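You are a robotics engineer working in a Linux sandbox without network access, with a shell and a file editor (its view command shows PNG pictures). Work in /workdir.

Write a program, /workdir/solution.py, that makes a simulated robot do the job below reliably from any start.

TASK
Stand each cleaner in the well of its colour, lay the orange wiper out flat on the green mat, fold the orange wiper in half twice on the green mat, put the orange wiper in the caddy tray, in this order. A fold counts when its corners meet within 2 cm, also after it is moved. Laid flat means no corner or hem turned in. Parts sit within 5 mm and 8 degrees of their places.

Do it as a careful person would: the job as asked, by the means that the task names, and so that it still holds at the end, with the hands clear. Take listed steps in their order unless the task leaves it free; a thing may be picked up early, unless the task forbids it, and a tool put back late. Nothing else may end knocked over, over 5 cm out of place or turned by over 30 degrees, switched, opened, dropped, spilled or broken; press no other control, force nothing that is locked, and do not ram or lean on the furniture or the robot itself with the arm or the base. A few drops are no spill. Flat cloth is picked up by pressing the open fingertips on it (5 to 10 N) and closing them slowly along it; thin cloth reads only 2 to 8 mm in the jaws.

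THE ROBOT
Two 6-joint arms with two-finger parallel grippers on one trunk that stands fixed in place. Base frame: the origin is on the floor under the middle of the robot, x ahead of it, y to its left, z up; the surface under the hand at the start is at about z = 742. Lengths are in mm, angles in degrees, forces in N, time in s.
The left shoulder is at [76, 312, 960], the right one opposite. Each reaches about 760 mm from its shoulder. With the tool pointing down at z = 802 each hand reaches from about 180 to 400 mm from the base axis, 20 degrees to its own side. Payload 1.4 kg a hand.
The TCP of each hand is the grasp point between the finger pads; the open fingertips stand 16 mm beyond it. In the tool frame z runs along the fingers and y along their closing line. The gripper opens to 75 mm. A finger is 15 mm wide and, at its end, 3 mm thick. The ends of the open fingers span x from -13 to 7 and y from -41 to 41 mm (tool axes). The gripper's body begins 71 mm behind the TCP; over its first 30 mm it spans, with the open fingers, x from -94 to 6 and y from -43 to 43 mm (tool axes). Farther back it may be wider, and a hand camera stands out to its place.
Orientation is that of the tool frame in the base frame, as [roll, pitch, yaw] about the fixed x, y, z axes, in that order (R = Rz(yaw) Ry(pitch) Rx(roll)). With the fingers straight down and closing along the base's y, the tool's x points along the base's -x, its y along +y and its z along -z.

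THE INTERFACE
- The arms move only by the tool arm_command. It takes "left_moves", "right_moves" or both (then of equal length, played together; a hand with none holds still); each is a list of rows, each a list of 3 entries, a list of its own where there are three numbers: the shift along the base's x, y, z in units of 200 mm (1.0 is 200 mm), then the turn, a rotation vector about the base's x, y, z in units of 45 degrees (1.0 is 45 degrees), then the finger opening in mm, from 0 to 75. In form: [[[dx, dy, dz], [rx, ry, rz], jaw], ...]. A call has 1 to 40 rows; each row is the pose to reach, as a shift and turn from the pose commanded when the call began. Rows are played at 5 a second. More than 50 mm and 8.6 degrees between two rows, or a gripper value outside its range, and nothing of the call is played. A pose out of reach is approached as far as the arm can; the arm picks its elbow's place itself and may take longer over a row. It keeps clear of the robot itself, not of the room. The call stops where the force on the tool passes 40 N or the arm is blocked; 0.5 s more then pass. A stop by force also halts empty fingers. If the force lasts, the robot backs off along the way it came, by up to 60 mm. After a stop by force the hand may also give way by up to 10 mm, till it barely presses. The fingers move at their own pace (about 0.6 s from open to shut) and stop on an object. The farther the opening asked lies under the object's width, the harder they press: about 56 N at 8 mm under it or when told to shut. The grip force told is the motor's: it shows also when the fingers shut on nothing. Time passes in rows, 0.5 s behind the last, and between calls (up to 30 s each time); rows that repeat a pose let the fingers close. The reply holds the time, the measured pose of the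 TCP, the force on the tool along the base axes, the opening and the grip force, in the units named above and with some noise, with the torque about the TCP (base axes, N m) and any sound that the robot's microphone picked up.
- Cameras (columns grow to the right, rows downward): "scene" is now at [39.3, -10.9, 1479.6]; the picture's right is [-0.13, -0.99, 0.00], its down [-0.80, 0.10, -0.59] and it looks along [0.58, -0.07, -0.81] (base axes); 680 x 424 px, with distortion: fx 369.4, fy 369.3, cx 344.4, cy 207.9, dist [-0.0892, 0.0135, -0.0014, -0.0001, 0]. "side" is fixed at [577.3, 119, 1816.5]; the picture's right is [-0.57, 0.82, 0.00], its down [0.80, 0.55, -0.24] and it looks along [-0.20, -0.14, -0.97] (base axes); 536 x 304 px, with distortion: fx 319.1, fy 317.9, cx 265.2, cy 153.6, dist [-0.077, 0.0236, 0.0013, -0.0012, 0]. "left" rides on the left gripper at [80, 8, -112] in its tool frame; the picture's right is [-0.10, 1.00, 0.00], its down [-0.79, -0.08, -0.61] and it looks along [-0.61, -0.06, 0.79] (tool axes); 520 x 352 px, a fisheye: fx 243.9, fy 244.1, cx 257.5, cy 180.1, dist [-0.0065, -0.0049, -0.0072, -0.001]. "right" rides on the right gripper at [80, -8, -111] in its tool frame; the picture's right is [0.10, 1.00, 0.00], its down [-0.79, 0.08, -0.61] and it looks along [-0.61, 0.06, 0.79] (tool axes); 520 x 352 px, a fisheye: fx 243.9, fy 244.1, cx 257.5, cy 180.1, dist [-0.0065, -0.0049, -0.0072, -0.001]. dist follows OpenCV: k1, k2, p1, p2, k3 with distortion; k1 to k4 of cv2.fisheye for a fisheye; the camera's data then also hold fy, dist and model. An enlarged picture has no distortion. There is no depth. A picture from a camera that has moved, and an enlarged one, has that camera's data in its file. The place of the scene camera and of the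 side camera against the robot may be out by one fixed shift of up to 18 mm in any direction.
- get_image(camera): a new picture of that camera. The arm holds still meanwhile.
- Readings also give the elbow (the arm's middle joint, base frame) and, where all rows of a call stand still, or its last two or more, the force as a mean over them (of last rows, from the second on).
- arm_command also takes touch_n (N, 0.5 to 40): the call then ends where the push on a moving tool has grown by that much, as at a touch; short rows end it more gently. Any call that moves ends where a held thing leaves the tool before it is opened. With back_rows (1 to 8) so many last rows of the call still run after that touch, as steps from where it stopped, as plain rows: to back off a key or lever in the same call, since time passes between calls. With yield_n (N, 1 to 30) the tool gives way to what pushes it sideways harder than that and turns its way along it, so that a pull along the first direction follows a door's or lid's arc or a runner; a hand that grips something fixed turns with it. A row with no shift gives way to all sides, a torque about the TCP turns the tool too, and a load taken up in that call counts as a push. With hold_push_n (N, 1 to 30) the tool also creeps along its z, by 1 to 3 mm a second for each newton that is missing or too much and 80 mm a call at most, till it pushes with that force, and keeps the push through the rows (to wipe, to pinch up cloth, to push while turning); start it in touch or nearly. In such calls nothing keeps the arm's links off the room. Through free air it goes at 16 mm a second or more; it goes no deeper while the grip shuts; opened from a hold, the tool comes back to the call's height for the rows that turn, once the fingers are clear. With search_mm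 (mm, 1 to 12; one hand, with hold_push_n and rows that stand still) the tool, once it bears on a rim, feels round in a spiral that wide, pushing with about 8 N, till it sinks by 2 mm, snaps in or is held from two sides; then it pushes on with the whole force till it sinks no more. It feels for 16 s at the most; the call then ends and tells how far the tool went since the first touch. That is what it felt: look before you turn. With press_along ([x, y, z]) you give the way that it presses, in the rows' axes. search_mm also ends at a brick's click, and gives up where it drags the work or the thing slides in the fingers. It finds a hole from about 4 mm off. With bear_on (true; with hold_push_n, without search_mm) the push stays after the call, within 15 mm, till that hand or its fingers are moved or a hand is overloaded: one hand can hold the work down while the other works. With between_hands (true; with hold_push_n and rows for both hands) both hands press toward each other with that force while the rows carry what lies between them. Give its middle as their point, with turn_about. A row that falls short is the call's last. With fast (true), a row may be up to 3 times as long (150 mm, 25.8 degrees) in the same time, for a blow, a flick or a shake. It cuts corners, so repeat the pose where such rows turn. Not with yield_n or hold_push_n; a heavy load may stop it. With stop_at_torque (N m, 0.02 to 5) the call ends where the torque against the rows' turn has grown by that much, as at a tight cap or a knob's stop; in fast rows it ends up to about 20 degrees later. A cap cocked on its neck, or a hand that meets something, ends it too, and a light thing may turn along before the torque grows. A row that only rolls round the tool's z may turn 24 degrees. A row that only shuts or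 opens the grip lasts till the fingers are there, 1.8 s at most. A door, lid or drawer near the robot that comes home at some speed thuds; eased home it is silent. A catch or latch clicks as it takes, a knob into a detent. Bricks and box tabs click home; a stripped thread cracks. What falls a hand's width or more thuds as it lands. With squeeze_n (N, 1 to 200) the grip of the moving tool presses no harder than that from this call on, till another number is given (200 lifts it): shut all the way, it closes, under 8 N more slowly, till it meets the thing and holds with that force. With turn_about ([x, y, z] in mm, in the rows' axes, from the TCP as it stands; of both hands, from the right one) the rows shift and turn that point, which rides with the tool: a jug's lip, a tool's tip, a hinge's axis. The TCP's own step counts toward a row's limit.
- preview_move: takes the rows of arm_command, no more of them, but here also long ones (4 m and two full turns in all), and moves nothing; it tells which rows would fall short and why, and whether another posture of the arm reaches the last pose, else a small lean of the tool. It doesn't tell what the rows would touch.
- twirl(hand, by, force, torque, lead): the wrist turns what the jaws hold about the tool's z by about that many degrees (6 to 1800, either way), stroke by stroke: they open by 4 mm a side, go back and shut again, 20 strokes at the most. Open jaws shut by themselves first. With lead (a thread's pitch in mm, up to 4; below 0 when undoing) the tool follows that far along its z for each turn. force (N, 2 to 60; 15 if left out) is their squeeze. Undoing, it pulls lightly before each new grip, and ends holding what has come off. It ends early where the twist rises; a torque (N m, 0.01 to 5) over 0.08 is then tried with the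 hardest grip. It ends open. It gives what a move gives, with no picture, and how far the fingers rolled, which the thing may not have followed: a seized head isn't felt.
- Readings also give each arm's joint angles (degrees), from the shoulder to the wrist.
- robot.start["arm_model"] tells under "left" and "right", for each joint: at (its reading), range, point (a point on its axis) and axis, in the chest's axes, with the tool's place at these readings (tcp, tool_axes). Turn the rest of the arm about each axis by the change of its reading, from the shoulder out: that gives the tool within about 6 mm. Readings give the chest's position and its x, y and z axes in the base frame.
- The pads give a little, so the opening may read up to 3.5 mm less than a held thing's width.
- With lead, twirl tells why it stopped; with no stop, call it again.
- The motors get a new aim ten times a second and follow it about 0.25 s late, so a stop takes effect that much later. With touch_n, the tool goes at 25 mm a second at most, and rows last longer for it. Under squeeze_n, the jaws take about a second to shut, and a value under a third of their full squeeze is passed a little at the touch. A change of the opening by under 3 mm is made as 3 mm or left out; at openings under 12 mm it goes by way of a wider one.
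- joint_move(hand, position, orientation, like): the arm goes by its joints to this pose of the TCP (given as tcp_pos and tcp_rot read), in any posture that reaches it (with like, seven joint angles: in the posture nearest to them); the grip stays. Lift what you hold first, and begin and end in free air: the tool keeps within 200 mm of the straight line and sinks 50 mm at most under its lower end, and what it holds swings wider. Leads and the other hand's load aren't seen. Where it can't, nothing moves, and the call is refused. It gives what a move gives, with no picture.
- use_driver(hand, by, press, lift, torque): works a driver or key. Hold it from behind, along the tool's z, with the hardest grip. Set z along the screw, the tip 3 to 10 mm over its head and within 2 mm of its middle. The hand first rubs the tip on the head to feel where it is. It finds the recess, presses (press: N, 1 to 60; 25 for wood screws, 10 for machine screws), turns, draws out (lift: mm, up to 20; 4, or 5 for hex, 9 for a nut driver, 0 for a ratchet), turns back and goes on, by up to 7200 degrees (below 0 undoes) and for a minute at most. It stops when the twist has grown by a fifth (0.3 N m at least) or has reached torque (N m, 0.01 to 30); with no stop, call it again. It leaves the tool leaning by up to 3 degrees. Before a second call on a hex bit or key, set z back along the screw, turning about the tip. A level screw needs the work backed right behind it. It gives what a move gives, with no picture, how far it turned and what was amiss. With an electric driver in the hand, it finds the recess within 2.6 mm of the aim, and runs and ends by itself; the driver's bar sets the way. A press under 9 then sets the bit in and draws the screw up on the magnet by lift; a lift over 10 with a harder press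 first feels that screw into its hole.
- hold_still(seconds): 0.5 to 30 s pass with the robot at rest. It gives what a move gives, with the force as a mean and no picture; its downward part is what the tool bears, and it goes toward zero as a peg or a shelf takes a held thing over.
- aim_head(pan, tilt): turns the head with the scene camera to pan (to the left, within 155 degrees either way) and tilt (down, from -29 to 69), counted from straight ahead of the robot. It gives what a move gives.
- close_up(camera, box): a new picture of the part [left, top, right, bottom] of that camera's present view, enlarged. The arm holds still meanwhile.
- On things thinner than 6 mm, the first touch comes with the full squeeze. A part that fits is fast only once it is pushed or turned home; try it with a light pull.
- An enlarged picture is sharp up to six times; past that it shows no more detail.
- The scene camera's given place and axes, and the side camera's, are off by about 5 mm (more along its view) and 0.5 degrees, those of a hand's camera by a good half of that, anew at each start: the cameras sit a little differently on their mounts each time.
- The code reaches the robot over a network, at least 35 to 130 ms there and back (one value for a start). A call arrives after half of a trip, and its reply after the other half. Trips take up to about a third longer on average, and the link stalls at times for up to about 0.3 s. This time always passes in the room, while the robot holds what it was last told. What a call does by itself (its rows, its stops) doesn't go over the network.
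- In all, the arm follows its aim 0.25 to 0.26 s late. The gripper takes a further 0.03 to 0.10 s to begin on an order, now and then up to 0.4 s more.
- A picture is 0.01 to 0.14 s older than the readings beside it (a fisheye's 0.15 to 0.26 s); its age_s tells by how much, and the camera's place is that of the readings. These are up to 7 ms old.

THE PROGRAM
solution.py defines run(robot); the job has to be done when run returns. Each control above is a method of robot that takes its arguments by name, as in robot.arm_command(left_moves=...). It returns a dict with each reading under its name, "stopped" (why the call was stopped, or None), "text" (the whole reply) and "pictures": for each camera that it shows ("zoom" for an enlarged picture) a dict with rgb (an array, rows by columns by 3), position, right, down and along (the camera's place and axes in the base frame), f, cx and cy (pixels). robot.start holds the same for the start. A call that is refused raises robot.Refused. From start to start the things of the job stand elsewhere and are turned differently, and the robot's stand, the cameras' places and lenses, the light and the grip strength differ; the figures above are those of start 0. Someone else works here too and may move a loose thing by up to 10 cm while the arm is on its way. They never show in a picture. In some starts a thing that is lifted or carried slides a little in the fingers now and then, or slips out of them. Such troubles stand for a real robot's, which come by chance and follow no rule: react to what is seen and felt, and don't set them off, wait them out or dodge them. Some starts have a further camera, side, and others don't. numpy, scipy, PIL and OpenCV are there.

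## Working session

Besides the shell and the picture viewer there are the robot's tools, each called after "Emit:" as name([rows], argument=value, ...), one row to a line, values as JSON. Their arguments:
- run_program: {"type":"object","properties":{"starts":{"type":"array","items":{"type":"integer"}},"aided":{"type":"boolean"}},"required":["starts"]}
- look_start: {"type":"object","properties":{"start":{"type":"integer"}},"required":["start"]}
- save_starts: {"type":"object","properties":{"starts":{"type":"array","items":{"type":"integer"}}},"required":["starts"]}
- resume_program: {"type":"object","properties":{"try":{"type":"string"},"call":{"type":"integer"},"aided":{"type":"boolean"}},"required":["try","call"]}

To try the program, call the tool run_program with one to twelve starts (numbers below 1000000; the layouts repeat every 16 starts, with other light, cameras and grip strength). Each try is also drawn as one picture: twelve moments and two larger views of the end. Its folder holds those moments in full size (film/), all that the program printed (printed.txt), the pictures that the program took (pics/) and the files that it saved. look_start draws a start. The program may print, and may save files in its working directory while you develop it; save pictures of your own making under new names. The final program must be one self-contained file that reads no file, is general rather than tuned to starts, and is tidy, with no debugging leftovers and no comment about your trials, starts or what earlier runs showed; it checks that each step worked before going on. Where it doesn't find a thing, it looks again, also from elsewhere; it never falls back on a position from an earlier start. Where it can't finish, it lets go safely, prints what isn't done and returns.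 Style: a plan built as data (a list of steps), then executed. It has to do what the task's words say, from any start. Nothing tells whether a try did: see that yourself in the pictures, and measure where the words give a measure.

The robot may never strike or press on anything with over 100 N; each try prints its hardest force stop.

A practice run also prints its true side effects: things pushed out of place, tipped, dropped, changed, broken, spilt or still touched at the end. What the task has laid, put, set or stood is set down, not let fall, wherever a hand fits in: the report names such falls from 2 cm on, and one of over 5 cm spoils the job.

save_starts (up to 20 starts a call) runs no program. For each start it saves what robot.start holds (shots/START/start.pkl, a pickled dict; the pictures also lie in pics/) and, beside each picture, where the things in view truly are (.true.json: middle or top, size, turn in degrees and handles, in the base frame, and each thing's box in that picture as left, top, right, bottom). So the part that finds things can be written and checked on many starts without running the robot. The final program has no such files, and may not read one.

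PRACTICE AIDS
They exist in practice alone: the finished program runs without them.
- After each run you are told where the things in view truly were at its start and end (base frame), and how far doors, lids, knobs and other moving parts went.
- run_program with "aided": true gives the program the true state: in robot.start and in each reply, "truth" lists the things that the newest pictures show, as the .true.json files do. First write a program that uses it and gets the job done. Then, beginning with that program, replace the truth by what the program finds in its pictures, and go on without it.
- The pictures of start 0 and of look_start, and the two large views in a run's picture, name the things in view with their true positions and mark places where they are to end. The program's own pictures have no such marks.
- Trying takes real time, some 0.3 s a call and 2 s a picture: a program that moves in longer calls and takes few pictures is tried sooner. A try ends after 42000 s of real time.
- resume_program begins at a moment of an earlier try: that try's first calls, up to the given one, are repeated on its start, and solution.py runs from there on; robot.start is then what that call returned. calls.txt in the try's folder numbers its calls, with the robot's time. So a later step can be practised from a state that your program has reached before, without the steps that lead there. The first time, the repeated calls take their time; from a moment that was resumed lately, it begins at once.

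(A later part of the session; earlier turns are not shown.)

```bash
cd /workdir && cat src/60_cloth.py src/70_spread.py
```

```text
# ---------------------------------------------------------------- the wiper

# How to set the open fingertips down to either side of a spot. The hand's azimuth may be off by about play, or by a
# whole period. With sweep 0 the fingers meet at the spot; with 1 or -1 the one to the left or right stays where it
# is, and the other, lowered by a roll of the hand, comes to it.
Hold = namedtuple("Hold", "spot azimuth play opening sweep lean period roll", defaults=(56, 0, 0, 180, 0))
Stance = namedtuple("Stance", "pose opening shift")


class Outline:
    """The wiper's outline on the table, anticlockwise, a point every 2 mm."""

    def __init__(self, picture):
        cloth = largest(mask_of(picture, "orange"))
        points = picture.places(outline(cloth), MAT_Z + 3)
        if len(points) < 40:
            raise Trouble("the wiper is not to be seen")
        points = ndimage.gaussian_filter1d(points, 1.0, axis=0, mode="wrap")
        if cv2.contourArea(np.float32(points), True) < 0:
            points = points[::-1]
        closed = np.vstack([points, points[:1]])
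        walked = np.cumsum(vec(0, length(np.diff(closed, axis=0))))
        steps = np.arange(0, walked[-1], 2.0)
        self.points = np.stack([np.interp(steps, walked, closed[:, k]) for k in (0, 1)], axis=-1)
        self.share = cv2.contourArea(np.float32(self.points)) / WIPER_SIZE ** 2
        self.middle = self.points.mean(axis=0)
        self.bend = self.turning(15)
        self.plain = self.plainness(picture, ndimage.binary_erosion(cloth))

    def __getitem__(self, k):
        return self.points[k % len(self.points)]

    def turning(self, span):
        """By how many degrees the outline turns at each of its points."""
        k = np.arange(len(self.points))
        return wrap(heading(self[k + span] - self[k]) - heading(self[k] - self[k - span]))

    def plainness(self, picture, cloth):
        """From 0 to 1 for each point: a hem on the mat has the wiper's plain colour, a fold has lights and shades."""
        k = np.arange(len(self.points))
        band = self.points + np.multiply.outer(np.arange(2.5, 20, 1.5), leftward(unit(self[k + 3] - self[k - 3])))
        plain = np.median(picture.rgb[cloth], axis=0)
        shade = length(cv2.GaussianBlur((picture.rgb - plain) * cloth[..., None], (0, 0), 1.2)) / length(plain)
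        return np.interp(sample(shade, picture.pixels(at_height(band, MAT_Z + 3))).max(axis=0), (0.05, 0.13), (1, 0))

    def inward(self, k):
        return unit(leftward(unit(self[k + 18] - self[k]) - unit(self[k - 18] - self[k])))

    def corners(self):
        """The places where the outline comes to a point, each with how far it is from a clean right angle."""
        peaks = (self.bend == ndimage.maximum_filter1d(self.bend, 25, mode="wrap")) & (self.bend > 45)
        flaw = 0.6 * abs(self.bend - 90) + 0.7 * np.maximum(65 - self.turning(5), 0)
        return [(k, flaw[k]) for k in np.flatnonzero(peaks)]

    def straight_from(self, k, way):
        """The far end of the nearly straight stretch that runs from point k one way, and its worth."""
        best = (-np.inf, k)
        for count in range(40, 175):
            end = (k + way * count) % len(self.points)
            chord = self[end] - self[k]
            bulge = abs((self[k + way * np.arange(count)] - self[k]) @ leftward(unit(chord))).max()
            if length(chord) > WIPER_SIZE + 12 or bulge > 36:
                break
            best = max(best, (length(chord) - 4 * bulge + 0.6 * min(self.bend[end], 90), end))
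        return best[::-1]

    def quad(self, ahead):
        """Where the lines along its four sides meet, seen toward ahead: near right, far right, far left, near left."""
        yaw = ahead + wrap(cv2.minAreaRect(np.float32(self.points))[2] - ahead, 90)
        normals = toward(yaw + vec(180, 270, 0, 90))
        out = self.points @ normals.T
        nearest, lines = np.argmax(out - out.max(axis=0), axis=1), []
        for side, normal in enumerate(normals):
            points = self.points[nearest == side]
            along = points @ leftward(normal)
            points = points[abs(along - (along.max() + along.min()) / 2) < 0.42 * np.ptp(along) + 1]
            way, point = cv2.fitLine(np.float32(points), cv2.DIST_L1, 0, 0.01, 0.01).reshape(2, 2)
            normal = leftward(way) if abs(way @ normal) < 0.5 else normal
            lines.append(vec(normal, -normal @ point))
        meets = np.cross(lines, np.roll(lines, -1, axis=0))
        return meets[:, :2] / meets[:, 2:]

    def ends(self, ahead):
        """Its points that stand out farthest toward the corners of its quad."""
        corners = self.quad(ahead)
        outward = unit(corners - np.roll(corners, 1, axis=0)) + unit(corners - np.roll(corners, -1, axis=0))
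        return np.argmax(self.points @ outward.T, axis=0)

    def nearest(self, place):
        return self.points[np.argmin(length(self.points - place[..., None, :]), axis=-1)]


class Wiper:
    """Seeing, pinching and carrying the orange wiper."""

    def __init__(self, bench):
        self.bench, self.rig = bench, bench.rig

    def outline(self):
        area = at_height(self.bench.on_mat(vec(-215, -215, 260, 260), vec(-380, 260, -380, 260)), MAT_Z)
        picture = self.rig.look_at("scene", area)
        SEEN(self, picture, Outline(picture))  #dev
        return Outline(picture)

    def stance(self, hand, hold, walls=()):
        """The way, nearest to the one wished for, to set both fingertips on the table; or None."""
        turns, tips = (grid.ravel() for grid in np.meshgrid(np.arange(-180, 180, 5.0), np.arange(-35, 36, 5.0)))
        off = wrap(turns, hold.period)
        staying = hold.sweep * toward(hold.azimuth + off + 90)
        rots = turn(at_height(-hold.roll * leftward(staying), 0)) @ tool(hold.azimuth + turns, hold.lean + tips)
        shifts = at_height(hold.opening / 2 * staying, 0)
        poses = tip_pose(at_height(hold.spot, MAT_Z + 2), rots)
        room = np.min([self.rig.arms[hand].room(shifted(poses, shift)) for shift in (0, shifts + 26 * UP, 26 * UP)], axis=0)
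        cost = (abs(off) * 10 / hold.play + 1.5 * np.maximum(abs(off) - hold.play, 0) + (0.5 + hold.lean / 12) * abs(tips)
                + 0.1 * abs(wrap(hold.azimuth + turns) + 45 * SIDE[hand]) + 3 * np.maximum(min(14, 2 + hold.play) - room, 0))
        body = np.vstack([gripper_points(hold.opening) + [0, side * hold.opening / 4, 0] for side in {hold.sweep, -hold.sweep}])
        halfway = self.bench.cheapest(hand, shifted(poses, shifts / 2), np.where(room > 4, cost, np.inf), body, walls)
        if halfway is None:
            return None
        shift = at_height(tip_of(halfway)[:2] - hold.spot, 0)
        return Stance(shifted(halfway, -shift), hold.opening, 2 * shift)

    def stances(self, holds):
        walls, found, limbs = walls_between({hand: hold.spot for hand, hold in holds.items()}), {}, []
        for hand in sorted(holds, key=lambda hand: -holds[hand].spot[0]):
            found[hand] = self.stance(hand, holds[hand], walls[hand] + limbs)
            if not found[hand]:
                raise Trouble("the wiper lies where the hands have no room")
            pose, _, shift = found[hand]
            limbs = [Link(start - lift, end - lift, radius) for lift in (0 * UP, shift + 30 * UP)
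                     for start, end, radius in self.rig.arms[hand].limbs(shifted(pose, lift))]
        return found

    def hover(self, stances, height=13):
        """Bring the fingertips to rest just above their spots."""
        self.bench.travel({hand: shifted(stance.pose, (height + 13) * UP) for hand, stance in stances.items()},
                          {hand: stance.opening for hand, stance in stances.items()})
        self.rig.settle({hand: shifted(stance.pose, height * UP) for hand, stance in stances.items()})

    def bear(self, tracks, force, jaws=None):
        """Play rows while the hands press on the table; tell whether a fold that gave way ended them early."""
        stopped = self.rig.play(tracks, jaws, hold_push_n=force, press_along=[0, 0, -1])
        if stopped and "left the tool" not in stopped:
            raise Trouble(f"a hand has met something: {stopped}")
        return bool(stopped)

    def press(self, hands, force, rows=8):
        for count in (rows, 3, 3, 3):
            self.bear({hand: [self.rig.reading(hand)] * count for hand in hands}, force)
            if all(self.rig.state[hand + "_ft_force"][2] > force / 2 for hand in hands):
                return

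    def rub(self, shifts, force=2, opening=None):
        """Move the hands along the table while they press on it."""
        shares = np.linspace(0, 1, 3 + int(max(map(length, shifts.values())) / 7))[1:]
        self.bear({hand: [shifted(self.rig.reading(hand), vec(share * shift, 0)) for share in shares]
                   for hand, shift in shifts.items()}, force, opening and dict.fromkeys(shifts, shares * opening))

    def slide(self, goals, force=2):
        """Rub the fingertips to their goals; the soft arms stay behind at first."""
        for _ in range(3):
            misses = {hand: goal - self.rig.tip(hand)[:2] for hand, goal in goals.items()}
            if max(map(length, misses.values())) > 3:
                self.rub({hand: miss + 2 * unit(miss) for hand, miss in misses.items()}, force)

    def raise_hands(self, hands, height=30):
        self.rig.try_move({hand: shifted(self.rig.pose(hand), height * UP) for hand in hands}, step=15)

    def pinch(self, stances, height=13):
        self.hover(stances, height)
        return self.nip(stances)

    def nip(self, stances):
        """Press the open fingertips on the cloth, shut them and lift a little; tell whether all have cloth."""
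        rig = self.rig
        self.press(stances, 8, 7)
        for hand in stances: HAND(hand, f'down {tip_of(stances[hand].pose)}')  #dev
        for hand in stances:
            rig.arms[hand].lower(0.4 * np.clip(rig.tip(hand)[2] - MAT_Z - 3, -6, 6))
        for _ in range(4):
            jaws = {hand: vec(np.linspace(max(rig.width(hand), 7), 7, 7), 0, 0, 0) for hand in stances}
            tracks = {hand: [shifted(rig.reading(hand), stance.shift * (jaws[hand][0] - jaw) / stance.opening)
                             for jaw in jaws[hand]] for hand, stance in stances.items()}
            if not self.bear(tracks, 8, jaws):
                break
        for hand in stances: HAND(hand, 'shut')  #dev
        self.raise_hands(stances)
        LOG('NIP', [rig.width(hand) for hand in stances])  #dev
        return self.holds(stances)

    def holds(self, hands=HANDS):
        return all(self.rig.jaw[hand] == 0 and self.rig.width(hand) > 0.5 for hand in hands)

    def lead(self, legs, step=30, stiffness=(0, 0, 0)):
        """Lead the hands along; each leg tells for each of them where its fingertips are to be and its wished turn."""
        rig = self.rig
        routes = {hand: [rig.pose(hand)] for hand in legs[0]}
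        for start, end in zip([{hand: Pose(rig.tip(hand), rig.pose(hand).rot) for hand in routes}] + legs, legs):
            count = 1 + int(max(max(length(end[hand].pos - start[hand].pos) / 70,
                                    length(turn_between(start[hand].rot, end[hand].rot)) / 20) for hand in routes))
            for share in np.arange(1, count + 1) / count:
                wishes = {hand: between(start[hand], end[hand], share) for hand in routes}
                walls, limbs = walls_between({hand: wish.pos for hand, wish in wishes.items()}), []
                for hand in sorted(routes, key=lambda hand: -wishes[hand].pos[0]):
                    routes[hand].append(self.bench.aloft(
                        hand, *wishes[hand], walls=walls[hand] + limbs, opening=rig.jaw[hand] + 4,
                        after=routes[hand][-1], stiffness=stiffness))
                    limbs = rig.arms[hand].limbs(routes[hand][-1])
        rig.move({hand: route[1:] for hand, route in routes.items()}, step)

    def let_go(self, hands=HANDS):
        """Bring what the hands hold down to the mat, open them and draw them aside."""
        rig, bench = self.rig, self.bench
        laden = [hand for hand in hands if self.holds([hand])]
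        if laden:
            middle = np.mean([rig.tip(hand) for hand in laden], axis=0)
            shift = (np.clip(middle[:2], bench.mat - 70, bench.mat + 70) - middle[:2]) * (middle[2] > MAT_Z + 60)
            with contextlib.suppress(Trouble):
                self.lead([{hand: Pose(at_height(rig.tip(hand)[:2] + shift, z), rig.pose(hand).rot) for hand in laden}
                           for z in (middle[2], MAT_Z + 20)])
        rig.stand({hand: [max(rig.jaw[hand], opening) for opening in (20, 40)] for hand in hands})
        bench.park(*sorted(hands, key=lambda hand: rig.tip(hand)[0]))


class Spreader(Wiper):
    """Opening the crumpled wiper and laying it out flat."""

    HEM = (0, 2.5, 1.5)  # a held hem bends over the fingertips, but buckles if the hand leans or swivels

    def __init__(self, bench):
        super().__init__(bench)
        self.last_held, self.shares, self.mishaps, self.top_only, self.stroked = [], [0.0], 0, False, 2

    def target(self):
        """The place on the mat for the flat wiper, where both hands can work on it."""
        y = self.bench.mat[1]
        return vec(np.interp(y, (-245, -150), (384, 392)), np.clip(-110, y - 25, y + 33))

    def drag(self, shape):
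        """Lift the wiper by one end and draw it across the mat, so that a corner trails behind."""
        rig, (_, y) = self.rig, self.bench.mat
        free = (np.min([length(shape.points - place) for place in self.last_held], axis=0) if self.last_held
                else length(shape.points - shape.middle) - 0.5 * np.maximum(shape.points[:, 0] - shape.middle[0], 0))
        k = np.argmax(free + 0.3 * np.clip(shape.bend, 0, 90) - 2 * np.maximum(215 - shape.points[:, 0], 0)
                      - 2 * np.maximum(shape.points[:, 1] - y - 170, 0))
        hold = Hold(shape[k] + (45 if shape.turning(5)[k] > 50 else 22) * shape.inward(k), heading(shape.inward(k)) - 90, 60)
        if not self.pinch(self.stances({"right": hold})):
            self.last_held = [hold.spot]
            raise Trouble("the fingers have missed the wiper")
        way = 1 if len(self.last_held) == 1 and self.last_held[0][1] < y - 200 else -1
        lane = y - 75 + (np.clip(-130 - y, 0, 80) if way < 0 else 0)
        path = [at_height(rig.tip("right"), 950)] + [vec(345, lane + way * along, MAT_Z + height) for along, height in
                                                     ((-245, 420), (-135, 365), (232, 40), (245, 18))]
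        legs = [{"right": Pose(tip, tool(azimuth_of(rig.pose("right")), 0))} for tip in path]
        self.lead(legs[:2], 36)
        self.lead(legs[2:], 36)
        self.last_held = [rig.tip("right")[:2]]
        self.let_go(["right"])

    def hold_at(self, shape, k, end, way):
        """How to take, at point k, the stretch of the outline that runs from there one way to another point."""
        square, play, bend = heading(shape[end] - shape[k]) + 90 * way, 10 if shape.share > 0.62 else 25, shape.bend[k]
        k += way * (16 if bend > 40 else 12 if bend < -10 else 0)
        inward = square + np.clip(wrap(heading(shape[k + 16 * way] - shape[k]) + 90 * way - square), -play, play)
        if self.top_only and bend < 115:
            return Hold(shape[k] + 34 * toward(inward), inward - 90, 25, 52, sweep=1)
        spot = shape[k] + 14 * toward(inward)
        return Hold(spot + [np.clip(240 - spot[0], 0, 16), 0], inward - 90, play, 52, sweep=1, roll=3)

    def hems(self, shape):
        """Stretches of the outline that may be one hem, as worth, first point, last point and way; the best first."""
        def freedom(k):
            return min([240] + [length(shape[k] - place) for place in self.last_held])

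        def plain(k, end, way):
            return np.take(shape.plain, k + way * np.arange(way * (end - k) % len(shape.plain) + 1), mode="wrap").mean()

        found = []
        for (k, flaw), way in itertools.product(shape.corners(), (1, -1)):
            end, worth = shape.straight_from(k, way)
            skew = abs(wrap(heading(shape[end] - shape[k]) - 90, 180))
            found.append((0.25 * worth + 0.12 * freedom(k) + 0.08 * freedom(end) + 0.25 * min(freedom(k) + freedom(end) - 200, 0)
                          + 70 * plain(k, end, way) + 20 * plain(k - 20, k + 20, 1) - flaw - 0.15 * skew, k, end, way))
        if shape.share > 0.62:
            ends = shape.ends(0)
            sides = shape[np.roll(ends, -1)] - shape[ends]
            for k, end, side, opposite in zip(ends, np.roll(ends, -1), sides, np.roll(sides, 2, axis=0)):
                found.append((length(side - opposite) / 2 - 0.2 * abs(wrap(heading(side) + 90))
                              + 0.5 * min(max(freedom(k), freedom(end)), 180), k, end, 1))
        return sorted(found, reverse=True)

    def pair(self, shape):
        """Stances at both ends of a hem that the hands can get at squarely, or None."""
        best = 45, None
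        for worth, k, end, way in self.hems(shape):
            holds = dict(zip(HANDS, sorted([self.hold_at(shape, k, end, way), self.hold_at(shape, end, k, -way)],
                                           key=lambda hold: -hold.spot @ toward(115))))
            left, span = holds["left"], holds["right"].spot - holds["left"].spot
            way = 1 if toward(left.azimuth) @ span > 0 else -1
            holds["left"] = left._replace(azimuth=left.azimuth + 90 - 90 * way, sweep=way, period=360)
            if worth > best[0] and length(span) > 95:
                with contextlib.suppress(Trouble):
                    stances = self.stances(holds)
                    worth -= sum(0.6 * max(abs(wrap(azimuth_of(stances[hand].pose) - hold.azimuth, hold.period)) - hold.play, 0)
                                 for hand, hold in holds.items())
                    if worth > best[0]:
                        best = worth, stances
        if best[1]: LOG('PAIR', best[0]); MARK([tip_of(s.pose)[:2] for s in best[1].values()])  #dev
        return best[1]

    def stretch(self):
        """Draw the hands apart till the cloth between them is taut; tell how far apart they are then."""
        rig = self.rig
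        for rows in (8, 20, 20):
            before = rig.tip("right")
            rig.stand({"right": [0] * rows}, hold_push_n=3, press_along=unit(at_height(before - rig.tip("left"), 0)).tolist())
            gap = length(rig.tip("right") - rig.tip("left"))
            LOG('stretch', length(rig.tip("right") - before), 'gap', gap)  #dev
            if not self.holds():
                raise Trouble("the wiper has slipped out of the fingers")
            if length(rig.tip("right") - before) < 2.2 * rows or gap > 380:
                break
        return gap

    def lay(self, stances):
        """Take the wiper up with both hands, let it hang open and draw it onto the mat, away from the robot."""
        rig, target = self.rig, self.target()
        if not self.pinch(stances):
            raise Trouble("the fingers have missed the wiper")
        span = rig.tip("left") - rig.tip("right")
        azimuths = {hand: azimuth_of(rig.pose(hand)) + wrap(90 - heading(span)) for hand in HANDS}
        leans = {hand: lean_of(rig.pose(hand)) for hand in HANDS}
        square = {"left": -88, "right": 88 if azimuths["right"] > -10 else -88}

        def leg(x, height, tilt=0, over=0.7):
            """A hand that gripped askew has to be askew the other way when the wiper has turned over."""
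            y = target[1] + max(100 - gap / 2, 0)
            skews = {hand: over * np.clip(wrap(azimuths[hand] - 90, 180), -30, 30) for hand in HANDS}
            return {hand: Pose(vec(x, y + SIDE[hand] * gap / 2, MAT_Z + height),
                               turn([0, tilt, 0]) @ tool(square[hand] - skews[hand], leans[hand]))
                    for hand in HANDS}

        def drop():
            return np.hypot(258, max(240 - gap, 0))

        gap = length(span) - 3
        self.lead([{hand: Pose(at_height(rig.tip(hand), MAT_Z + 120), rig.pose(hand).rot) for hand in HANDS},
                   leg(330, drop() + 40, over=0)], 36, self.HEM)
        if gap < WIPER_SIZE - 80:
            gap = self.stretch() - 5
        JAWS(self, 'hang')  #dev
        end = target[0] + (108 if gap < 280 else 60)
        self.lead([leg(205, drop() + 15, over=0)], 25, self.HEM)
        rig.wait(0.8)
        CURTAIN(self, 'near')  #dev
        self.lead([leg(250, drop() - 15, over=0), leg(end - 14, 45, 10), leg(end, 14, 5)], 26, self.HEM)
        CURTAIN(self, 'low')  #dev
        self.last_held = [rig.tip(hand)[:2] for hand in HANDS]
        rig.stand(dict.fromkeys(HANDS, [12, 24]))
        JAWS(self, 'open')  #dev
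        self.lead([leg(end + 46, 7, -8), leg(end + 46, 50, -8)], 10)
        JAWS(self, 'ploughed')  #dev
        self.bench.park(*HANDS)
        self.stroked = 0

    def strokes(self, shape):
        """A hand, its stance and its run-up for each blunt corner of a nearly flat wiper.

        A corner that is turned in lies on top at the far hem, where it can be stroked open, but below at the near one."""
        corners, found = shape.quad(0), []
        near, far = (((11, 18), (5, 60)), ((0, 0), (11, 60)), ((0, 0), (0, 0)))[min(self.stroked, 2)]
        for corner, (least, most), hands in zip(corners, (near, far, far, near), (HANDS[::-1], HANDS[::-1], HANDS, HANDS)):
            gaps, diagonal = length(shape.points - corner), unit(corners.mean(axis=0) - corner)
            inward = unit(shape.points[gaps < gaps.min() + 2].mean(axis=0) - corner + max(25 - gaps.min(), 0) * diagonal)
            hold = Hold(corner + 31 * inward, heading(inward) - 90, 12, 74, sweep=1, roll=-1.5)
            if least < gaps.min() < most and shape.share > 0.86:
                found += [(hand, stance, vec(max(2 * gaps.min() - 40, 0) * inward, 0))
                          for hand in hands if (stance := self.stance(hand, hold))][:1]
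        return found

    def stroke(self, hand, stance, run_up):
        """Hold the wiper down with one finger, and smooth a corner outward with the other."""
        rig = self.rig
        self.hover({hand: Stance(shifted(stance.pose, 0.86 * stance.shift + run_up), 10, 0)}, 16)
        self.press([hand], 5)
        HAND(hand, f'stroke {tip_of(stance.pose) + .86 * stance.shift}')  #dev
        shares = np.minimum(np.arange(1, 11) / 8, 1)
        self.bear({hand: [shifted(rig.reading(hand), -0.86 * share * stance.shift) for share in shares]}, 5,
                  {hand: 10 + shares * (stance.opening - 10)})
        rig.try_move({hand: [shifted(rig.pose(hand), shift) for shift in (6 * UP, 6 * UP - run_up, 45 * UP - run_up)]}, 10)
        PEEK(self, 'stroked', hand)  #dev
        self.bench.park(hand)

    def is_flat(self, shape=None):
        """Each pinch leaves a crease, so the corners may be a little blunter after each try at a nearly flat wiper."""
        shape = shape or self.outline()
        corners = shape.quad(0)
        hems = np.roll(corners, -1, axis=0) - corners
        flaw = max(300 * (0.99 - shape.share), *length(shape.nearest(corners) - corners) + [0, 2, 2, 0])
        LOG('sides', length(hems), 'cuts', length(shape.nearest(corners) - corners), 'flaw', flaw)  #dev
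        return (flaw < min(9.5 + sum(share > 0.9 for share in self.shares), 24) and abs(heading(hems[0] - hems[2])) < 15
                and abs(shape.points - self.bench.mat).max() < MAT_SIZE / 2 + 25 and not self.strokes(shape))

    def open_up(self, shape):
        """Make one move that brings the wiper nearer to lying flat."""
        LIMIT(self)  #dev
        strokes = self.strokes(shape)
        self.stroked += 1
        if strokes:
            TAG('stroke')  #dev
            for stroke in strokes:
                self.stroke(*stroke)
            return
        # A finger that comes from outside takes all layers. Where the wiper lies double, or where that got no
        # farther, both fingers come down on the top layer.
        stuck = not self.top_only and shape.share < min(self.shares[-1] + 0.05, 0.82)
        self.top_only = len(self.last_held) == 2 and (stuck or 0.42 < shape.share < 0.56)
        LOG('top only', self.top_only)  #dev
        stances = self.last_held and self.mishaps < (5 if shape.share > 0.7 else 2) and self.pair(shape)
        TAG('lay' if stances else 'drag')  #dev
        self.mishaps += 1
        if stances:
            self.lay(stances)
        else:
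            self.drag(shape)
        self.shares.append(shape.share)
        self.mishaps = 0

    def spread(self):
        for _ in range(12):
            shape = self.outline()
            if self.is_flat(shape):
                return
            self.open_up(shape)
```

```bash
cd /workdir && cat src/80_fold.py src/90_plan.py
```

```text
class Folder(Spreader):
    """Folding the flat wiper and putting it in the tray."""

    def overhang(self, hand, ahead):
        """How much farther the wiper's edge runs ahead of the fingers that hold it than back from them."""
        picture = self.rig.look(hand)
        cloth = ndimage.binary_opening(mask_of(picture, "orange"), iterations=3)
        points = picture.places(np.argwhere(cloth)[:, ::-1], MAT_Z + 3) - self.rig.tip(hand)[:2]
        spans = np.sort(points[(abs(points @ leftward(ahead)) < 45) & (length(points) < 172)] @ ahead)
        if len(spans) < 200:
            raise Trouble(f"the {hand} hand's camera does not show the wiper")
        LOG('overhang', hand, spans[[4, -5]], spans[[4, -5]].sum()); SHOT(picture, 'over', extra=dict(place=self.rig.tip(hand), inward=-SIDE[hand] * leftward(ahead)))  #dev
        return spans[4] + spans[-5] - 5  # the far hem is curled up, and so looks farther

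    def take_middles(self, edges):
        """Pinch the side edges in their middles; a pinch that proves lopsided is smoothed out and made again."""
        ahead = leftward(unit(edges["right"] - edges["left"]))
        holds = {hand: Hold(edge - 9 * SIDE[hand] * leftward(ahead), heading(ahead) - 90 * SIDE[hand], 3, 52, period=360)
                 for hand, edge in edges.items()}
        for tolerance in (10, 10, 12, 14):
            stances = self.stances(holds)
            self.pinch(stances)
            for hand, hold in list(holds.items()):
                if not self.holds([hand]):
                    holds[hand] = hold._replace(spot=hold.spot + 4 * toward(hold.azimuth))
                elif abs(miss := self.overhang(hand, ahead)) > tolerance:
                    self.rig.move({hand: shifted(stances[hand].pose, 8 * UP)}, 12)
                    self.press([hand], 4, 4)
                    self.bear({hand: [self.rig.reading(hand)] * 7}, 4, {hand: np.linspace(8, 66, 7)})
                    self.raise_hands([hand])
                    holds[hand] = hold._replace(spot=hold.spot + 9 * np.sign(miss) * ahead)
                else:
                    del holds[hand]
            if not holds:
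                return
        raise Trouble("the fingers have missed the middle of the wiper")

    def fold_once(self):
        """Lift the wiper along its middle, so that its halves hang side by side, and draw it down onto the mat.

        The right hand keeps its end of the crease for the next fold."""
        rig, corners, y = self.rig, self.outline().quad(0), self.bench.mat[1]
        # It is mostly the far hem that is curled and so looks short.
        self.take_middles({hand: near + (0.15 * length(far - near) + 0.35 * WIPER_SIZE) * unit(far - near)
                           for hand, (near, far) in (("left", corners[:1:-1]), ("right", corners[:2]))})
        gap, run = length(rig.tip("left") - rig.tip("right")), np.clip(self.bench.tray[0][0] - 245, 52, 70)
        leans = {hand: lean_of(rig.pose(hand)) for hand in HANDS}

        def leg(ahead, height, tilt=0):
            return {hand: Pose(vec(333 + ahead, np.clip(-200, y - 25, y + 12) + SIDE[hand] * gap / 2, MAT_Z + height),
                               turn([0, tilt, 0]) @ tool(-90 * SIDE[hand], leans[hand])) for hand in HANDS}

        self.lead([{hand: Pose(at_height(rig.tip(hand), MAT_Z + 160), rig.pose(hand).rot) for hand in HANDS},
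                   leg(-125, 160), leg(-125, 138)], 22, self.HEM)
        rig.wait(0.6)
        JAWS(self, 'hang')  #dev
        if not self.holds():
            raise Trouble("the wiper has slipped out of the fingers")
        self.lead([leg(-92, 115), leg(-43, 79, 8), leg(21, 27, 25), leg(run, 17, 25)], 22, self.HEM)
        JAWS(self, 'laid')  #dev
        self.last_held, self.lean = [rig.tip(hand)[:2] for hand in HANDS], leans["right"]
        self.leave_crease("left")

    def leave_crease(self, hand):
        tip, rot = self.rig.tip(hand), self.rig.pose(hand).rot
        self.rig.stand({hand: [15, 30]})
        self.lead([{hand: Pose(tip + shift, rot)} for shift in ([22, 0, 9], [30, 0, 53])], 20)
        self.bench.park(hand)

    def fold_again(self):
        """Lead the right end of the crease, low and on a half circle, to its left end: the fold rolls along behind it."""
        rig, shape, (goal, start) = self.rig, self.outline(), self.last_held
        corner, centre, radius, left = shape.quad(0)[3], (goal + start) / 2, length(goal - start) / 2, unit(goal - start)

        def leg(swing, reach, height, tilt=-25):
            azimuth = heading(left) - swing
            return {"right": Pose(at_height(centre - reach * radius * toward(azimuth), MAT_Z + height),
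                                  turn(vec(tilt * toward(azimuth), 0)) @ tool(azimuth, self.lean))}

        self.lead([leg(4, 1, 40, 5), leg(15, 0.97, 48, -15)] + [leg(swing, 0.95, 40) for swing in range(30, 151, 15)]
                  + [leg(163, 0.98, 32), leg(176, 1, 22)], 16, (0, 1, 0))
        if not self.holds(["right"]):
            raise Trouble("the wiper has slipped out of the fingers")
        TAG('swung')  #dev
        # The upper corners still stand out over the hem. They move to the left as much as the crease moves ahead.
        offsets = (self.outline().points - corner) @ np.array([leftward(left), left]).T
        offsets = offsets[offsets[:, 0] > offsets[:, 0].max() - 12]
        short, long = np.clip(offsets[np.argmax(offsets.sum(axis=1))], (0, -55), (45, 0))
        LOG('short', short, 'long', long); HAND('right')  #dev
        end = shifted(rig.pose("right"), vec((CFG['long'] - long - 1.06 * short) * left - short * leftward(left), 0))
        rig.settle({"right": self.bench.aloft("right", tip_of(end), end.rot)})
        VIEW(self, 'laid'); HAND('right')  #dev
        self.leave_crease("right")

    def lip(self, hand):
        """The end of the hand's lower finger."""
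        pose = self.rig.pose(hand)
        return pose.pos + pose.rot @ vec(0, SIDE[hand] * self.rig.width(hand) / 2, 16)

    @staticmethod
    def scoop(hand, place, height, way, roll=55, opening=30):
        """The pose that puts the lip over a place, with the hand rolled so that its fingers point one way."""
        rot = turn(vec(-roll * leftward(way), 0)) @ tool(heading(way) + 90 * SIDE[hand], 0)
        return Pose(at_height(place, MAT_Z + height) - rot @ vec(0, SIDE[hand] * opening / 2, 16), rot)

    def is_half(self):
        shape = self.outline()
        corners = shape.quad(0)
        sides, cuts = length(np.roll(corners, -1, axis=0) - corners), length(shape.nearest(corners) - corners)
        LOG('half?', sides, cuts)  #dev
        return (self.holds(["right"]) and 0.45 < shape.share < 0.53
                and all(abs(sides - [145, 294, 146, 298]) < [25, 25, 12, 11]) and cuts[[0, 3]].max() < 18)

    def is_quarter(self):
        shape = self.outline()
        corners = shape.quad(0)
        sides, cuts = length(np.roll(corners, -1, axis=0) - corners), length(shape.nearest(corners) - corners)
        LOG('quarter?', sides, cuts)  #dev
        return 0.22 < shape.share < 0.27 and abs(sides - 149).max() < 10 and cuts[3] < 11

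    def is_stowed(self):
        (tray, yaw), rig = self.bench.tray, self.rig
        picture = rig.look_at("scene", at_height(tray + 190 * toward(yaw + vec(45, 135, 225, 315)), FLOOR_Z))
        points = picture.places(outline(largest(mask_of(picture, "orange"))), FLOOR_Z + 6)
        SHOT(picture, 'tray', extra=dict(mat=self.bench.mat, border=points, tray=self.bench.tray)); DIST('== tray 0.0', self.bench)  #dev
        return len(points) > 40 and abs((points - tray) @ toward(yaw + vec(0, 90)).T).max() < 106

    def gather(self, edge, inward):
        """Slip the right hand's lip under the round crease, and shut the fingers on it."""
        rig, hand = self.rig, "right"
        self.bench.travel({hand: self.scoop(hand, edge - 16 * inward, 28, inward)}, {hand: 36})
        rig.settle({hand: self.scoop(hand, edge - 10 * inward, 12, inward, opening=36)})
        self.press([hand], 3)
        floor = self.lip(hand)[2] - 2.4
        self.slide({hand: edge + CFG['under'] * inward + (rig.tip(hand) - self.lip(hand))[:2]}, 3)
        ZOOM(self, 'crease', hand, edge); LOG('lip', self.lip(hand) - at_height(edge, floor))  #dev
        for rows in CFG['crows']:
            track = [self.scoop(hand, edge + depth * inward, floor - MAT_Z + height, inward, opening=jaw) for depth, height, jaw in rows]
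            rig.play({hand: list(map(rig.arms[hand].told, track))}, {hand: [jaw for _, _, jaw in rows]})
            ZOOM(self, 'crease', hand, edge); LOG('lip', self.lip(hand) - at_height(edge, floor))  #dev
        rig.move({hand: self.scoop(hand, edge + 8 * inward, 14, inward, CFG['troll'], 0)}, 10)

    def stow(self):
        """Take the folded wiper by its last crease, swing it round and draw it over the rim into the tray."""
        rig, shape = self.rig, self.outline()
        corners = shape.quad(0)
        way = leftward(unit(corners[0] - corners[1]))
        self.gather(shape.nearest(corners[:2].mean(axis=0)), -way)
        PEEK(self, 'taken', 'right')  #dev
        if not self.holds(["right"]):
            raise Trouble("the fingers have missed the crease")
        (tray, yaw), rot = self.bench.tray, rig.pose("right").rot
        across, grip = toward(yaw + 90), rig.tip("right")[:2]
        pivot = grip + max(grip[1] - self.bench.mat[1] - 58, -100) * way + 12 * leftward(way)
        legs = [(pivot + 113 * toward(heading(way) + swivel - 6), 16, min(swivel, 165)) for swivel in range(0, 193, 24)]
        legs += [(tray + left * across + near * leftward(across), height, 165)
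                 for left, near, height in ((-135, 14, 40), (-35, 18, 48), (30, 13, 28), (66, 10, 14))]
        for place, height, swivel in legs:
            self.lead([{"right": Pose(at_height(place, MAT_Z + height), turn(swivel * UP) @ rot)}], 16)
            if height == 48: VIEW(self, 'tow', pivot + [0, 70 + 3 * height]); JAWS(self, 'tow'); HAND('right')  #dev
        rig.stand({"right": [14, 26]})
        self.raise_hands(["right"], 50)
        self.bench.park("right")


# ----------------------------------------------------------------- the plan

# A step is done when its check holds. Its action is tried so many times at most, and recover follows any trouble.
Step = namedtuple("Step", "name action check tries recover")


def plan(rig):
    bench = Bench(rig)
    caddy, wiper = Caddy(bench), Folder(bench)
    return [
        Step("find the green mat", bench.find_mat, lambda: bench.mat is not None, 3, bench.stand_back),
        Step("find the caddy", caddy.survey, lambda: caddy.row is not None, 3, bench.stand_back),
        Step("true up the arms", bench.true_arms, lambda: not bench.untrue, 4, bench.stand_back),
        Step("stand each cleaner in the well of its colour", caddy.fill, caddy.is_full, 12, bench.stand_back),
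        Step("lay the wiper out flat on the mat", wiper.spread, wiper.is_flat, 24, wiper.let_go),
        Step("fold the wiper in half", wiper.fold_once, wiper.is_half, 16, wiper.let_go),
        Step("fold the wiper in half again", wiper.fold_again, wiper.is_quarter, 12, wiper.let_go),
        Step("put the wiper in the tray", wiper.stow, wiper.is_stowed, 8, wiper.let_go),
    ]


def attempt(action):
    """Run an action; tell whether it went without trouble and did not answer no."""
    try:
        return action() in (None, True)
    except Trouble as trouble:
        print(f"Trouble: {trouble}.")
        LOG('TROUBLE', trouble); [HAND(h, 'trouble') for h in HANDS]; SHOT(_DEV['rig'].look('scene'), 'trouble'); TAG('trouble')  #dev
        return False


def execute(steps):
    """Work through the steps, always going on behind the last one whose check holds; tell which are left undone."""
    tries, now = [0] * len(steps), 0
    while now < len(steps) and tries[now] < steps[now].tries:
        tries[now] += 1
        BEGIN(steps[now])  #dev
        if attempt(steps[now].action) and attempt(steps[now].check):
            now += 1
        else:
            attempt(steps[now].recover)
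            now = next((k + 1 for k in range(now, -1, -1) if attempt(steps[k].check)), 0)
    return steps[now:]


def run(robot):
    for step in execute(plan(Rig(robot))):
        print(f"Not done: {step.name}.")
```

```bash
cd /workdir && cat src/30_vision.py src/40_bench.py
```

```text
# ------------------------------------------------------------------- seeing

# Hue from, hue to, least saturation and least brightness.
COLOURS = {"mat": (80, 185, 0.12, 0.14), "orange": (15, 36, 0.5, 0.14), "red": (-15, 15, 0.6, 0.14),
           "blue": (195, 235, 0.45, 0.14), "green": (105, 160, 0.48, 0.14), "yellow": (35.5, 58, 0.52, 0.26)}


def hsv(rgb):
    shape = rgb.shape
    return cv2.cvtColor(np.float32(rgb).reshape(-1, 1, 3) / 255, cv2.COLOR_RGB2HSV).reshape(shape)


def coloured(rgb, colour):
    low, high, saturation, brightness = COLOURS[colour]
    hue, sat, value = np.moveaxis(hsv(rgb), -1, 0)
    return (abs(wrap(hue - (low + high) / 2)) < (high - low) / 2) & (sat > saturation) & (value > brightness)


def mask_of(picture, colour):
    smooth = cv2.GaussianBlur(np.float32(picture.rgb), (0, 0), 0.8)
    return ndimage.binary_opening(coloured(smooth, colour))


def largest(mask):
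    labels, count = ndimage.label(mask)
    return labels == 1 + np.argmax(np.bincount(labels.ravel(), minlength=count + 2)[1:])


def outline(mask):
    contours = cv2.findContours(np.uint8(mask), cv2.RETR_EXTERNAL, cv2.CHAIN_APPROX_NONE)[0]
    return max(contours, key=len)[:, 0].astype(float) if contours else np.zeros((0, 2))


def mat_border(picture):
    """Pixels on the line between the mat and the bare table."""
    border = outline(largest(mask_of(picture, "mat")))
    if len(border) < 100:
        return border[:0]
    normal = leftward(unit(np.roll(border, -3, axis=0) - np.roll(border, 3, axis=0)))
    across = border[:, None] + normal[:, None] * np.arange(-4, 4.1, 0.25)[:, None]
    rgb = sample(picture.rgb, across)
    grey = rgb.mean(axis=-1)
    dark, light = grey[:, :4].mean(axis=1), grey[:, -4:].mean(axis=1)
    good = (light > dark + 35) & (rgb[:, -1, 2] > 0.72 * light) & picture.inside(border, 5)
    share = np.clip((grey - dark[:, None]) / np.maximum(light - dark, 1)[:, None], 0, 1)
    return (border + normal * (4.125 - 0.25 * share.sum(axis=1))[:, None])[good]


def mat_misfit(origin, rays, centre, yaw):
    """By what angle, in mrad, each ray misses the border of the mat."""
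    place = strike(origin, rays, MAT_Z)
    offset, axis = place - centre, toward(yaw)
    miss = np.maximum(abs(offset @ axis), abs(offset @ leftward(axis))) - MAT_SIZE / 2
    return 1000 * miss / length(at_height(place, MAT_Z) - origin)


def robust_fit(misses, start, scales, prior=lambda x: (), weight=1.0):
    """Least squares in which misses beyond each of the scales in turn count less and less."""
    def residuals(x, scale):
        miss = misses(x)
        return vec(weight * scale * np.sign(miss) * np.sqrt(np.log1p((miss / scale) ** 2)), prior(x))

    for scale in scales:
        start = optimize.least_squares(residuals, start, args=(scale,), x_scale="jac", max_nfev=40).x
    return start


def finger_end(brightness, near):
    """The pixel place of the topmost point of the dark finger that ends near this pixel."""
    grid = near + np.stack(np.meshgrid(np.arange(-22, 22.1, 0.25), np.arange(-20, 32.1, 0.25)), axis=-1)
    patch = sample(brightness, grid)
    dark = np.percentile(patch, 6)
    finger = largest(patch < dark + 0.35 * (np.percentile(patch, 55) - dark))
    return grid[finger][:12].mean(axis=0)


# ---------------------------------------------------------------- the bench

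class Bench:
    """What is known about the things on the table, and safe ways among them."""

    TILTS = [at_height(tilt * toward(way), 0) for tilt in (0, 5, 10, 15, 21, 28, 35, 42, 50, 58, 66, 75, 85)
             for way in np.arange(0, 360, 20 if tilt else 360)]
    SWIVELS = np.outer((-70, -50, -35, -20, -10, 0, 10, 20, 35, 50, 70), UP)
    BENDS = (turn(TILTS)[:, None] @ turn(SWIVELS)).reshape(-1, 3, 3)
    BEND_TURNS = turn_between(np.eye(3), BENDS)
    BEND_COST = np.hypot(length(TILTS)[:, None], 1.3 * length(SWIVELS)).ravel()

    # Other people's things, from the middle of the mat: how far ahead and to the left, half the size, and the top.
    NEIGHBOURS = {"test box": (315, 890, (150, 400), 850), "contactor": (315, 960, (170, 400), 925),
                  "test chart": (350, 890, (110, 400), 1400), "shirts": (14, -800, (135, 405), 825)}

    def __init__(self, rig):
        self.rig = rig
        self.mat, self.mat_yaw, self.tray = None, 0.0, None
        self.things, self.untrue = dict(ROBOT_BODY), list(HANDS)

    def on_mat(self, ahead, left):
        axis = toward(self.mat_yaw)
        return self.mat + np.multiply.outer(ahead, axis) + np.multiply.outer(left, leftward(axis))

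    def obstacles(self, but=()):
        return [thing for name, thing in self.things.items() if name not in but]

    def cheapest(self, hand, poses, cost, body, walls=(), gap=12.0, after=None):
        """Of an array of poses, the one of least cost and risk that leaves a gap from body to everything, or None.

        The gap has to be there also on the way from the pose before."""
        order, best = np.argsort(cost)[:np.isfinite(cost).sum()], (np.inf, None)
        for part in np.split(order, np.arange(8, len(order), 48)):
            if not len(part) or cost[part[0]] >= best[0]:
                break
            some = Pose(poses.pos[part], poses.rot[part])
            way = [some] if after is None else [between(after, some, share) for share in (0.3, 0.55, 0.8, 1)]
            arm = self.rig.arms[hand]
            clear = np.min([arm.clearance(pose, body, self.obstacles()) for pose in way], axis=0)
            least = np.min([clear, clearance(some, body[body[:, 2] < -35], [TABLE])]
                           + [arm.clearance(some, body, [wall]) for wall in walls], axis=0)
            total = np.where(least > gap, cost[part] + 1.5 * np.maximum(26 - clear, 0), np.inf)
            if total.min() < best[0]:
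                best = total.min(), Pose(*(field[np.argmin(total)] for field in some))
        return best[1]

    def aloft(self, hand, tip, rot, room=9.0, walls=(), opening=20, after=None, stiffness=(0, 0, 0)):
        """A pose with the fingertips at a point, turned from rot, and from the pose before, as little as can be.

        stiffness adds to the cost of turning about each of the tool's axes."""
        poses = tip_pose(tip, self.BENDS @ rot)
        cost = (self.BEND_COST + 15 * np.maximum(room - self.rig.arms[hand].room(poses), 0)
                + abs(self.BEND_TURNS @ rot) @ stiffness)
        if after is not None:
            cost = cost + 0.7 * length(turn_between(after.rot, poses.rot))
        cost[cost > cost.min() + 120] = np.inf
        choice = functools.partial(self.cheapest, hand, poses, cost, gripper_points(opening))
        pose = choice(walls, 12, after) or choice(walls, 4, after) or choice((), 4, after) or choice((), 8)
        if pose is None:
            raise Trouble(f"the {hand} hand has no room at {np.round(tip)}")
        return pose

    def risk(self, arm, poses, body, but):
        """How little room each of an array of poses leaves to the things on the table."""
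        return np.maximum(28 - arm.clearance(poses, body, self.obstacles(but)), 0) ** 2

    def way_up(self, hand, pose, height, body, but):
        """The pose at a height to which a straight way from this pose is the safest, and its risk."""
        arm, rise = self.rig.arms[hand], height - tip_of(pose)[2]
        if rise <= 0:
            return pose, 0.0
        shifts = at_height([back * toward(arm.bearing(pose.pos) + 180 + swerve) for swerve in (0, -45, 45)
                            for back in (0, 30, 60, 100, 140, 190, 240, -40, -80)], rise)
        ways = Pose(pose.pos + shifts[:, None] * np.linspace(0.125, 1, 8)[:, None], pose.rot)
        reached = arm.room(ways).min(axis=1) > min(arm.room(pose), 5) - 1
        if not reached.any():
            return self.aloft(hand, at_height(tip_of(pose), height), pose.rot, 4), 300.0
        risk = (self.risk(arm, Pose(ways.pos[reached], pose.rot), body, but).sum(axis=1)
                + 0.3 * length(shifts[reached, :2]))
        return shifted(pose, shifts[reached][np.argmin(risk)]), risk.min()

    def route(self, hand, goal, load=(), but=()):
        """Waypoints that lead up, across and down to the goal, clear of everything."""
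        arm, now = self.rig.arms[hand], self.rig.pose(hand)
        body = np.vstack([gripper_points(60), *load])
        best = np.inf, None
        for height in range(820, 1011, 20):
            (first, up), (last, down) = (self.way_up(hand, pose, height, body, but) for pose in (now, goal))
            for draw in (0, 35, 70, 115, 170):
                across = arm.swing_to(first, last, draw)
                way = stacked(across[:-1])
                lacks = np.maximum([30 - clearance(way, body, [TABLE]), 5 * (3 - arm.room(way))], 0) ** 2
                risk = 2 * (self.risk(arm, way, body, but).sum() + lacks.sum()) + up + down + height - 820 + draw / 2
                if risk < best[0]:
                    best = risk, [first] + across + [goal]
                if best[0] <= height - 800 + draw / 2:
                    break
            if best[0] <= height - 800:
                break
        return best[1]

    def travel(self, goals, jaws=None):
        """Bring the hands to their goals, one after the other."""
        rig = self.rig
        for hand, goal in goals.items():
            other, things = rig.pose(OTHER[hand]), self.things
            self.things = {**things, **dict(enumerate(rig.arms[OTHER[hand]].limbs(other))),
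                           "other hand": Cloud(placed(other, gripper_points(rig.jaw[OTHER[hand]])))}
            route, self.things = self.route(hand, goal), things
            rig.move({hand: route}, jaws=jaws)

    def park(self, *hands):
        """Raise the hands and draw them aside, out of the scene camera's way."""
        self.travel({hand: Pose(vec(300, 490 * SIDE[hand], 960), tool(0, 0)) for hand in hands})

    def stand_back(self):
        self.park(*HANDS)

    def find_mat(self):
        """Turn the head to the mat, find its place and level the scene camera on it."""
        rig = self.rig
        self.stand_back()
        picture = Picture(rig.lenses["scene"])
        for pan in (None, 0, -35, 35):
            if pan is not None:
                rig.call("aim_head", pan=pan, tilt=58)
                picture = rig.look("scene")
            border = mat_border(picture)
            if len(border) > 100:
                break
        else:
            raise Trouble("the green mat is not to be seen")
        rough = np.median(picture.places(border, MAT_Z), axis=0)
        rig.call("aim_head", pan=float(heading(rough + [100, 100])), tilt=58)
        picture = rig.look("scene")
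        rays = picture.rays(mat_border(picture))
        centre, _, yaw = cv2.minAreaRect(np.float32(strike(picture.pos, rays, MAT_Z)))

        def misses(x):
            return mat_misfit(picture.pos + UP * x[3], rays @ turn(vec(x[4:], 0)).T, x[:2], x[2])

        x = robust_fit(misses, vec(centre, wrap(yaw, 90), 0, 0, 0), (20, 1.5), lambda x: vec(x[3] / 30, x[4:] * 3))
        if np.median(abs(misses(x))) > 1.5:
            raise Trouble("the green mat does not have the outline it should")
        self.mat, self.mat_yaw = x[:2], x[2]
        rig.scene_error = Pose(UP * x[3], turn(vec(x[4:], 0)))
        for name, (ahead, left, half, top) in self.NEIGHBOURS.items():
            self.things[name] = Block(self.on_mat(ahead, left), self.mat_yaw, half, TABLE_Z, top)

    def true_arm(self, hand):
        """Find how far a hand lies from its readings, by its camera's views of the mat and of its own fingers."""
        rig, arm, views, brightness = self.rig, self.rig.arms[hand], [], 0
        for swerve, lean, height in ((55, 25, 930), (35, -5, 990), (5, 32, 935), (-10, 0, 930),
                                     (-35, 25, 990), (-60, 0, 950)):
            azimuth = arm.bearing(self.mat) + swerve * SIDE[hand]
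            back = min((height - 640) * np.tan(np.radians(lean + 24)) - 90, 160)
            spot = self.mat - back * toward(azimuth)
            spot[0] = np.clip(spot[0], 270 + lean, 450)
            self.travel({hand: self.aloft(hand, at_height(spot, height), tool(azimuth, lean))}, {hand: 75})
            picture = Picture(rig.call("get_image", camera=hand)["pictures"][hand])
            brightness = np.maximum(brightness, picture.rgb.max(axis=-1))
            border = mat_border(picture)[::3]
            if len(border) > 40:
                views.append((rig.reading(hand), rig.mount(hand, picture), picture.rays(border) @ picture.rot))
        if len(views) < 3:
            raise Trouble(f"the {hand} hand's camera does not show the mat")
        picture.pos, picture.rot = mount = rig.mount(hand, picture)
        ends = np.array([vec(5, side * (rig.width(hand) / 2 + 2.5), 16) for side in (-1, 1)])
        seen = np.array([finger_end(brightness, near) for near in picture.pixels(ends)])
        KEEP('calib_' + hand, dict(views=views, brightness=brightness, picture=picture.__dict__, ends=ends, seen=seen, mat=self.mat, yaw=self.mat_yaw))

        def misses(x):
            arm.errors = Arm.USUAL_ERRORS + x * Arm.ERROR_SPREAD
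            cameras = [(arm.camera(read, mount), rays) for read, mount, rays in views]
            return vec(*[mat_misfit(eye.pos, rays @ eye.rot.T, self.mat, self.mat_yaw) for eye, rays in cameras])

        def prior(x):
            errors = x * Arm.ERROR_SPREAD
            picture.pos, picture.rot = mount.pos + errors[14:], turn(errors[11:14]) @ mount.rot
            return vec(x, (picture.pixels(ends) - seen).ravel() / 0.7)

        x = robust_fit(misses, np.zeros(len(Arm.ERROR_SPREAD)), (60, 15, 4), prior, weight=1 / 12)
        LOG(hand, len(views), 'errors', x, np.median(abs(misses(x))))
        if np.median(abs(misses(x))) > 4:
            raise Trouble(f"the {hand} hand's pictures do not agree with its readings")
        self.park(hand)

    def true_arms(self):
        for hand in list(self.untrue):
            self.true_arm(hand)
            self.untrue.remove(hand)
```

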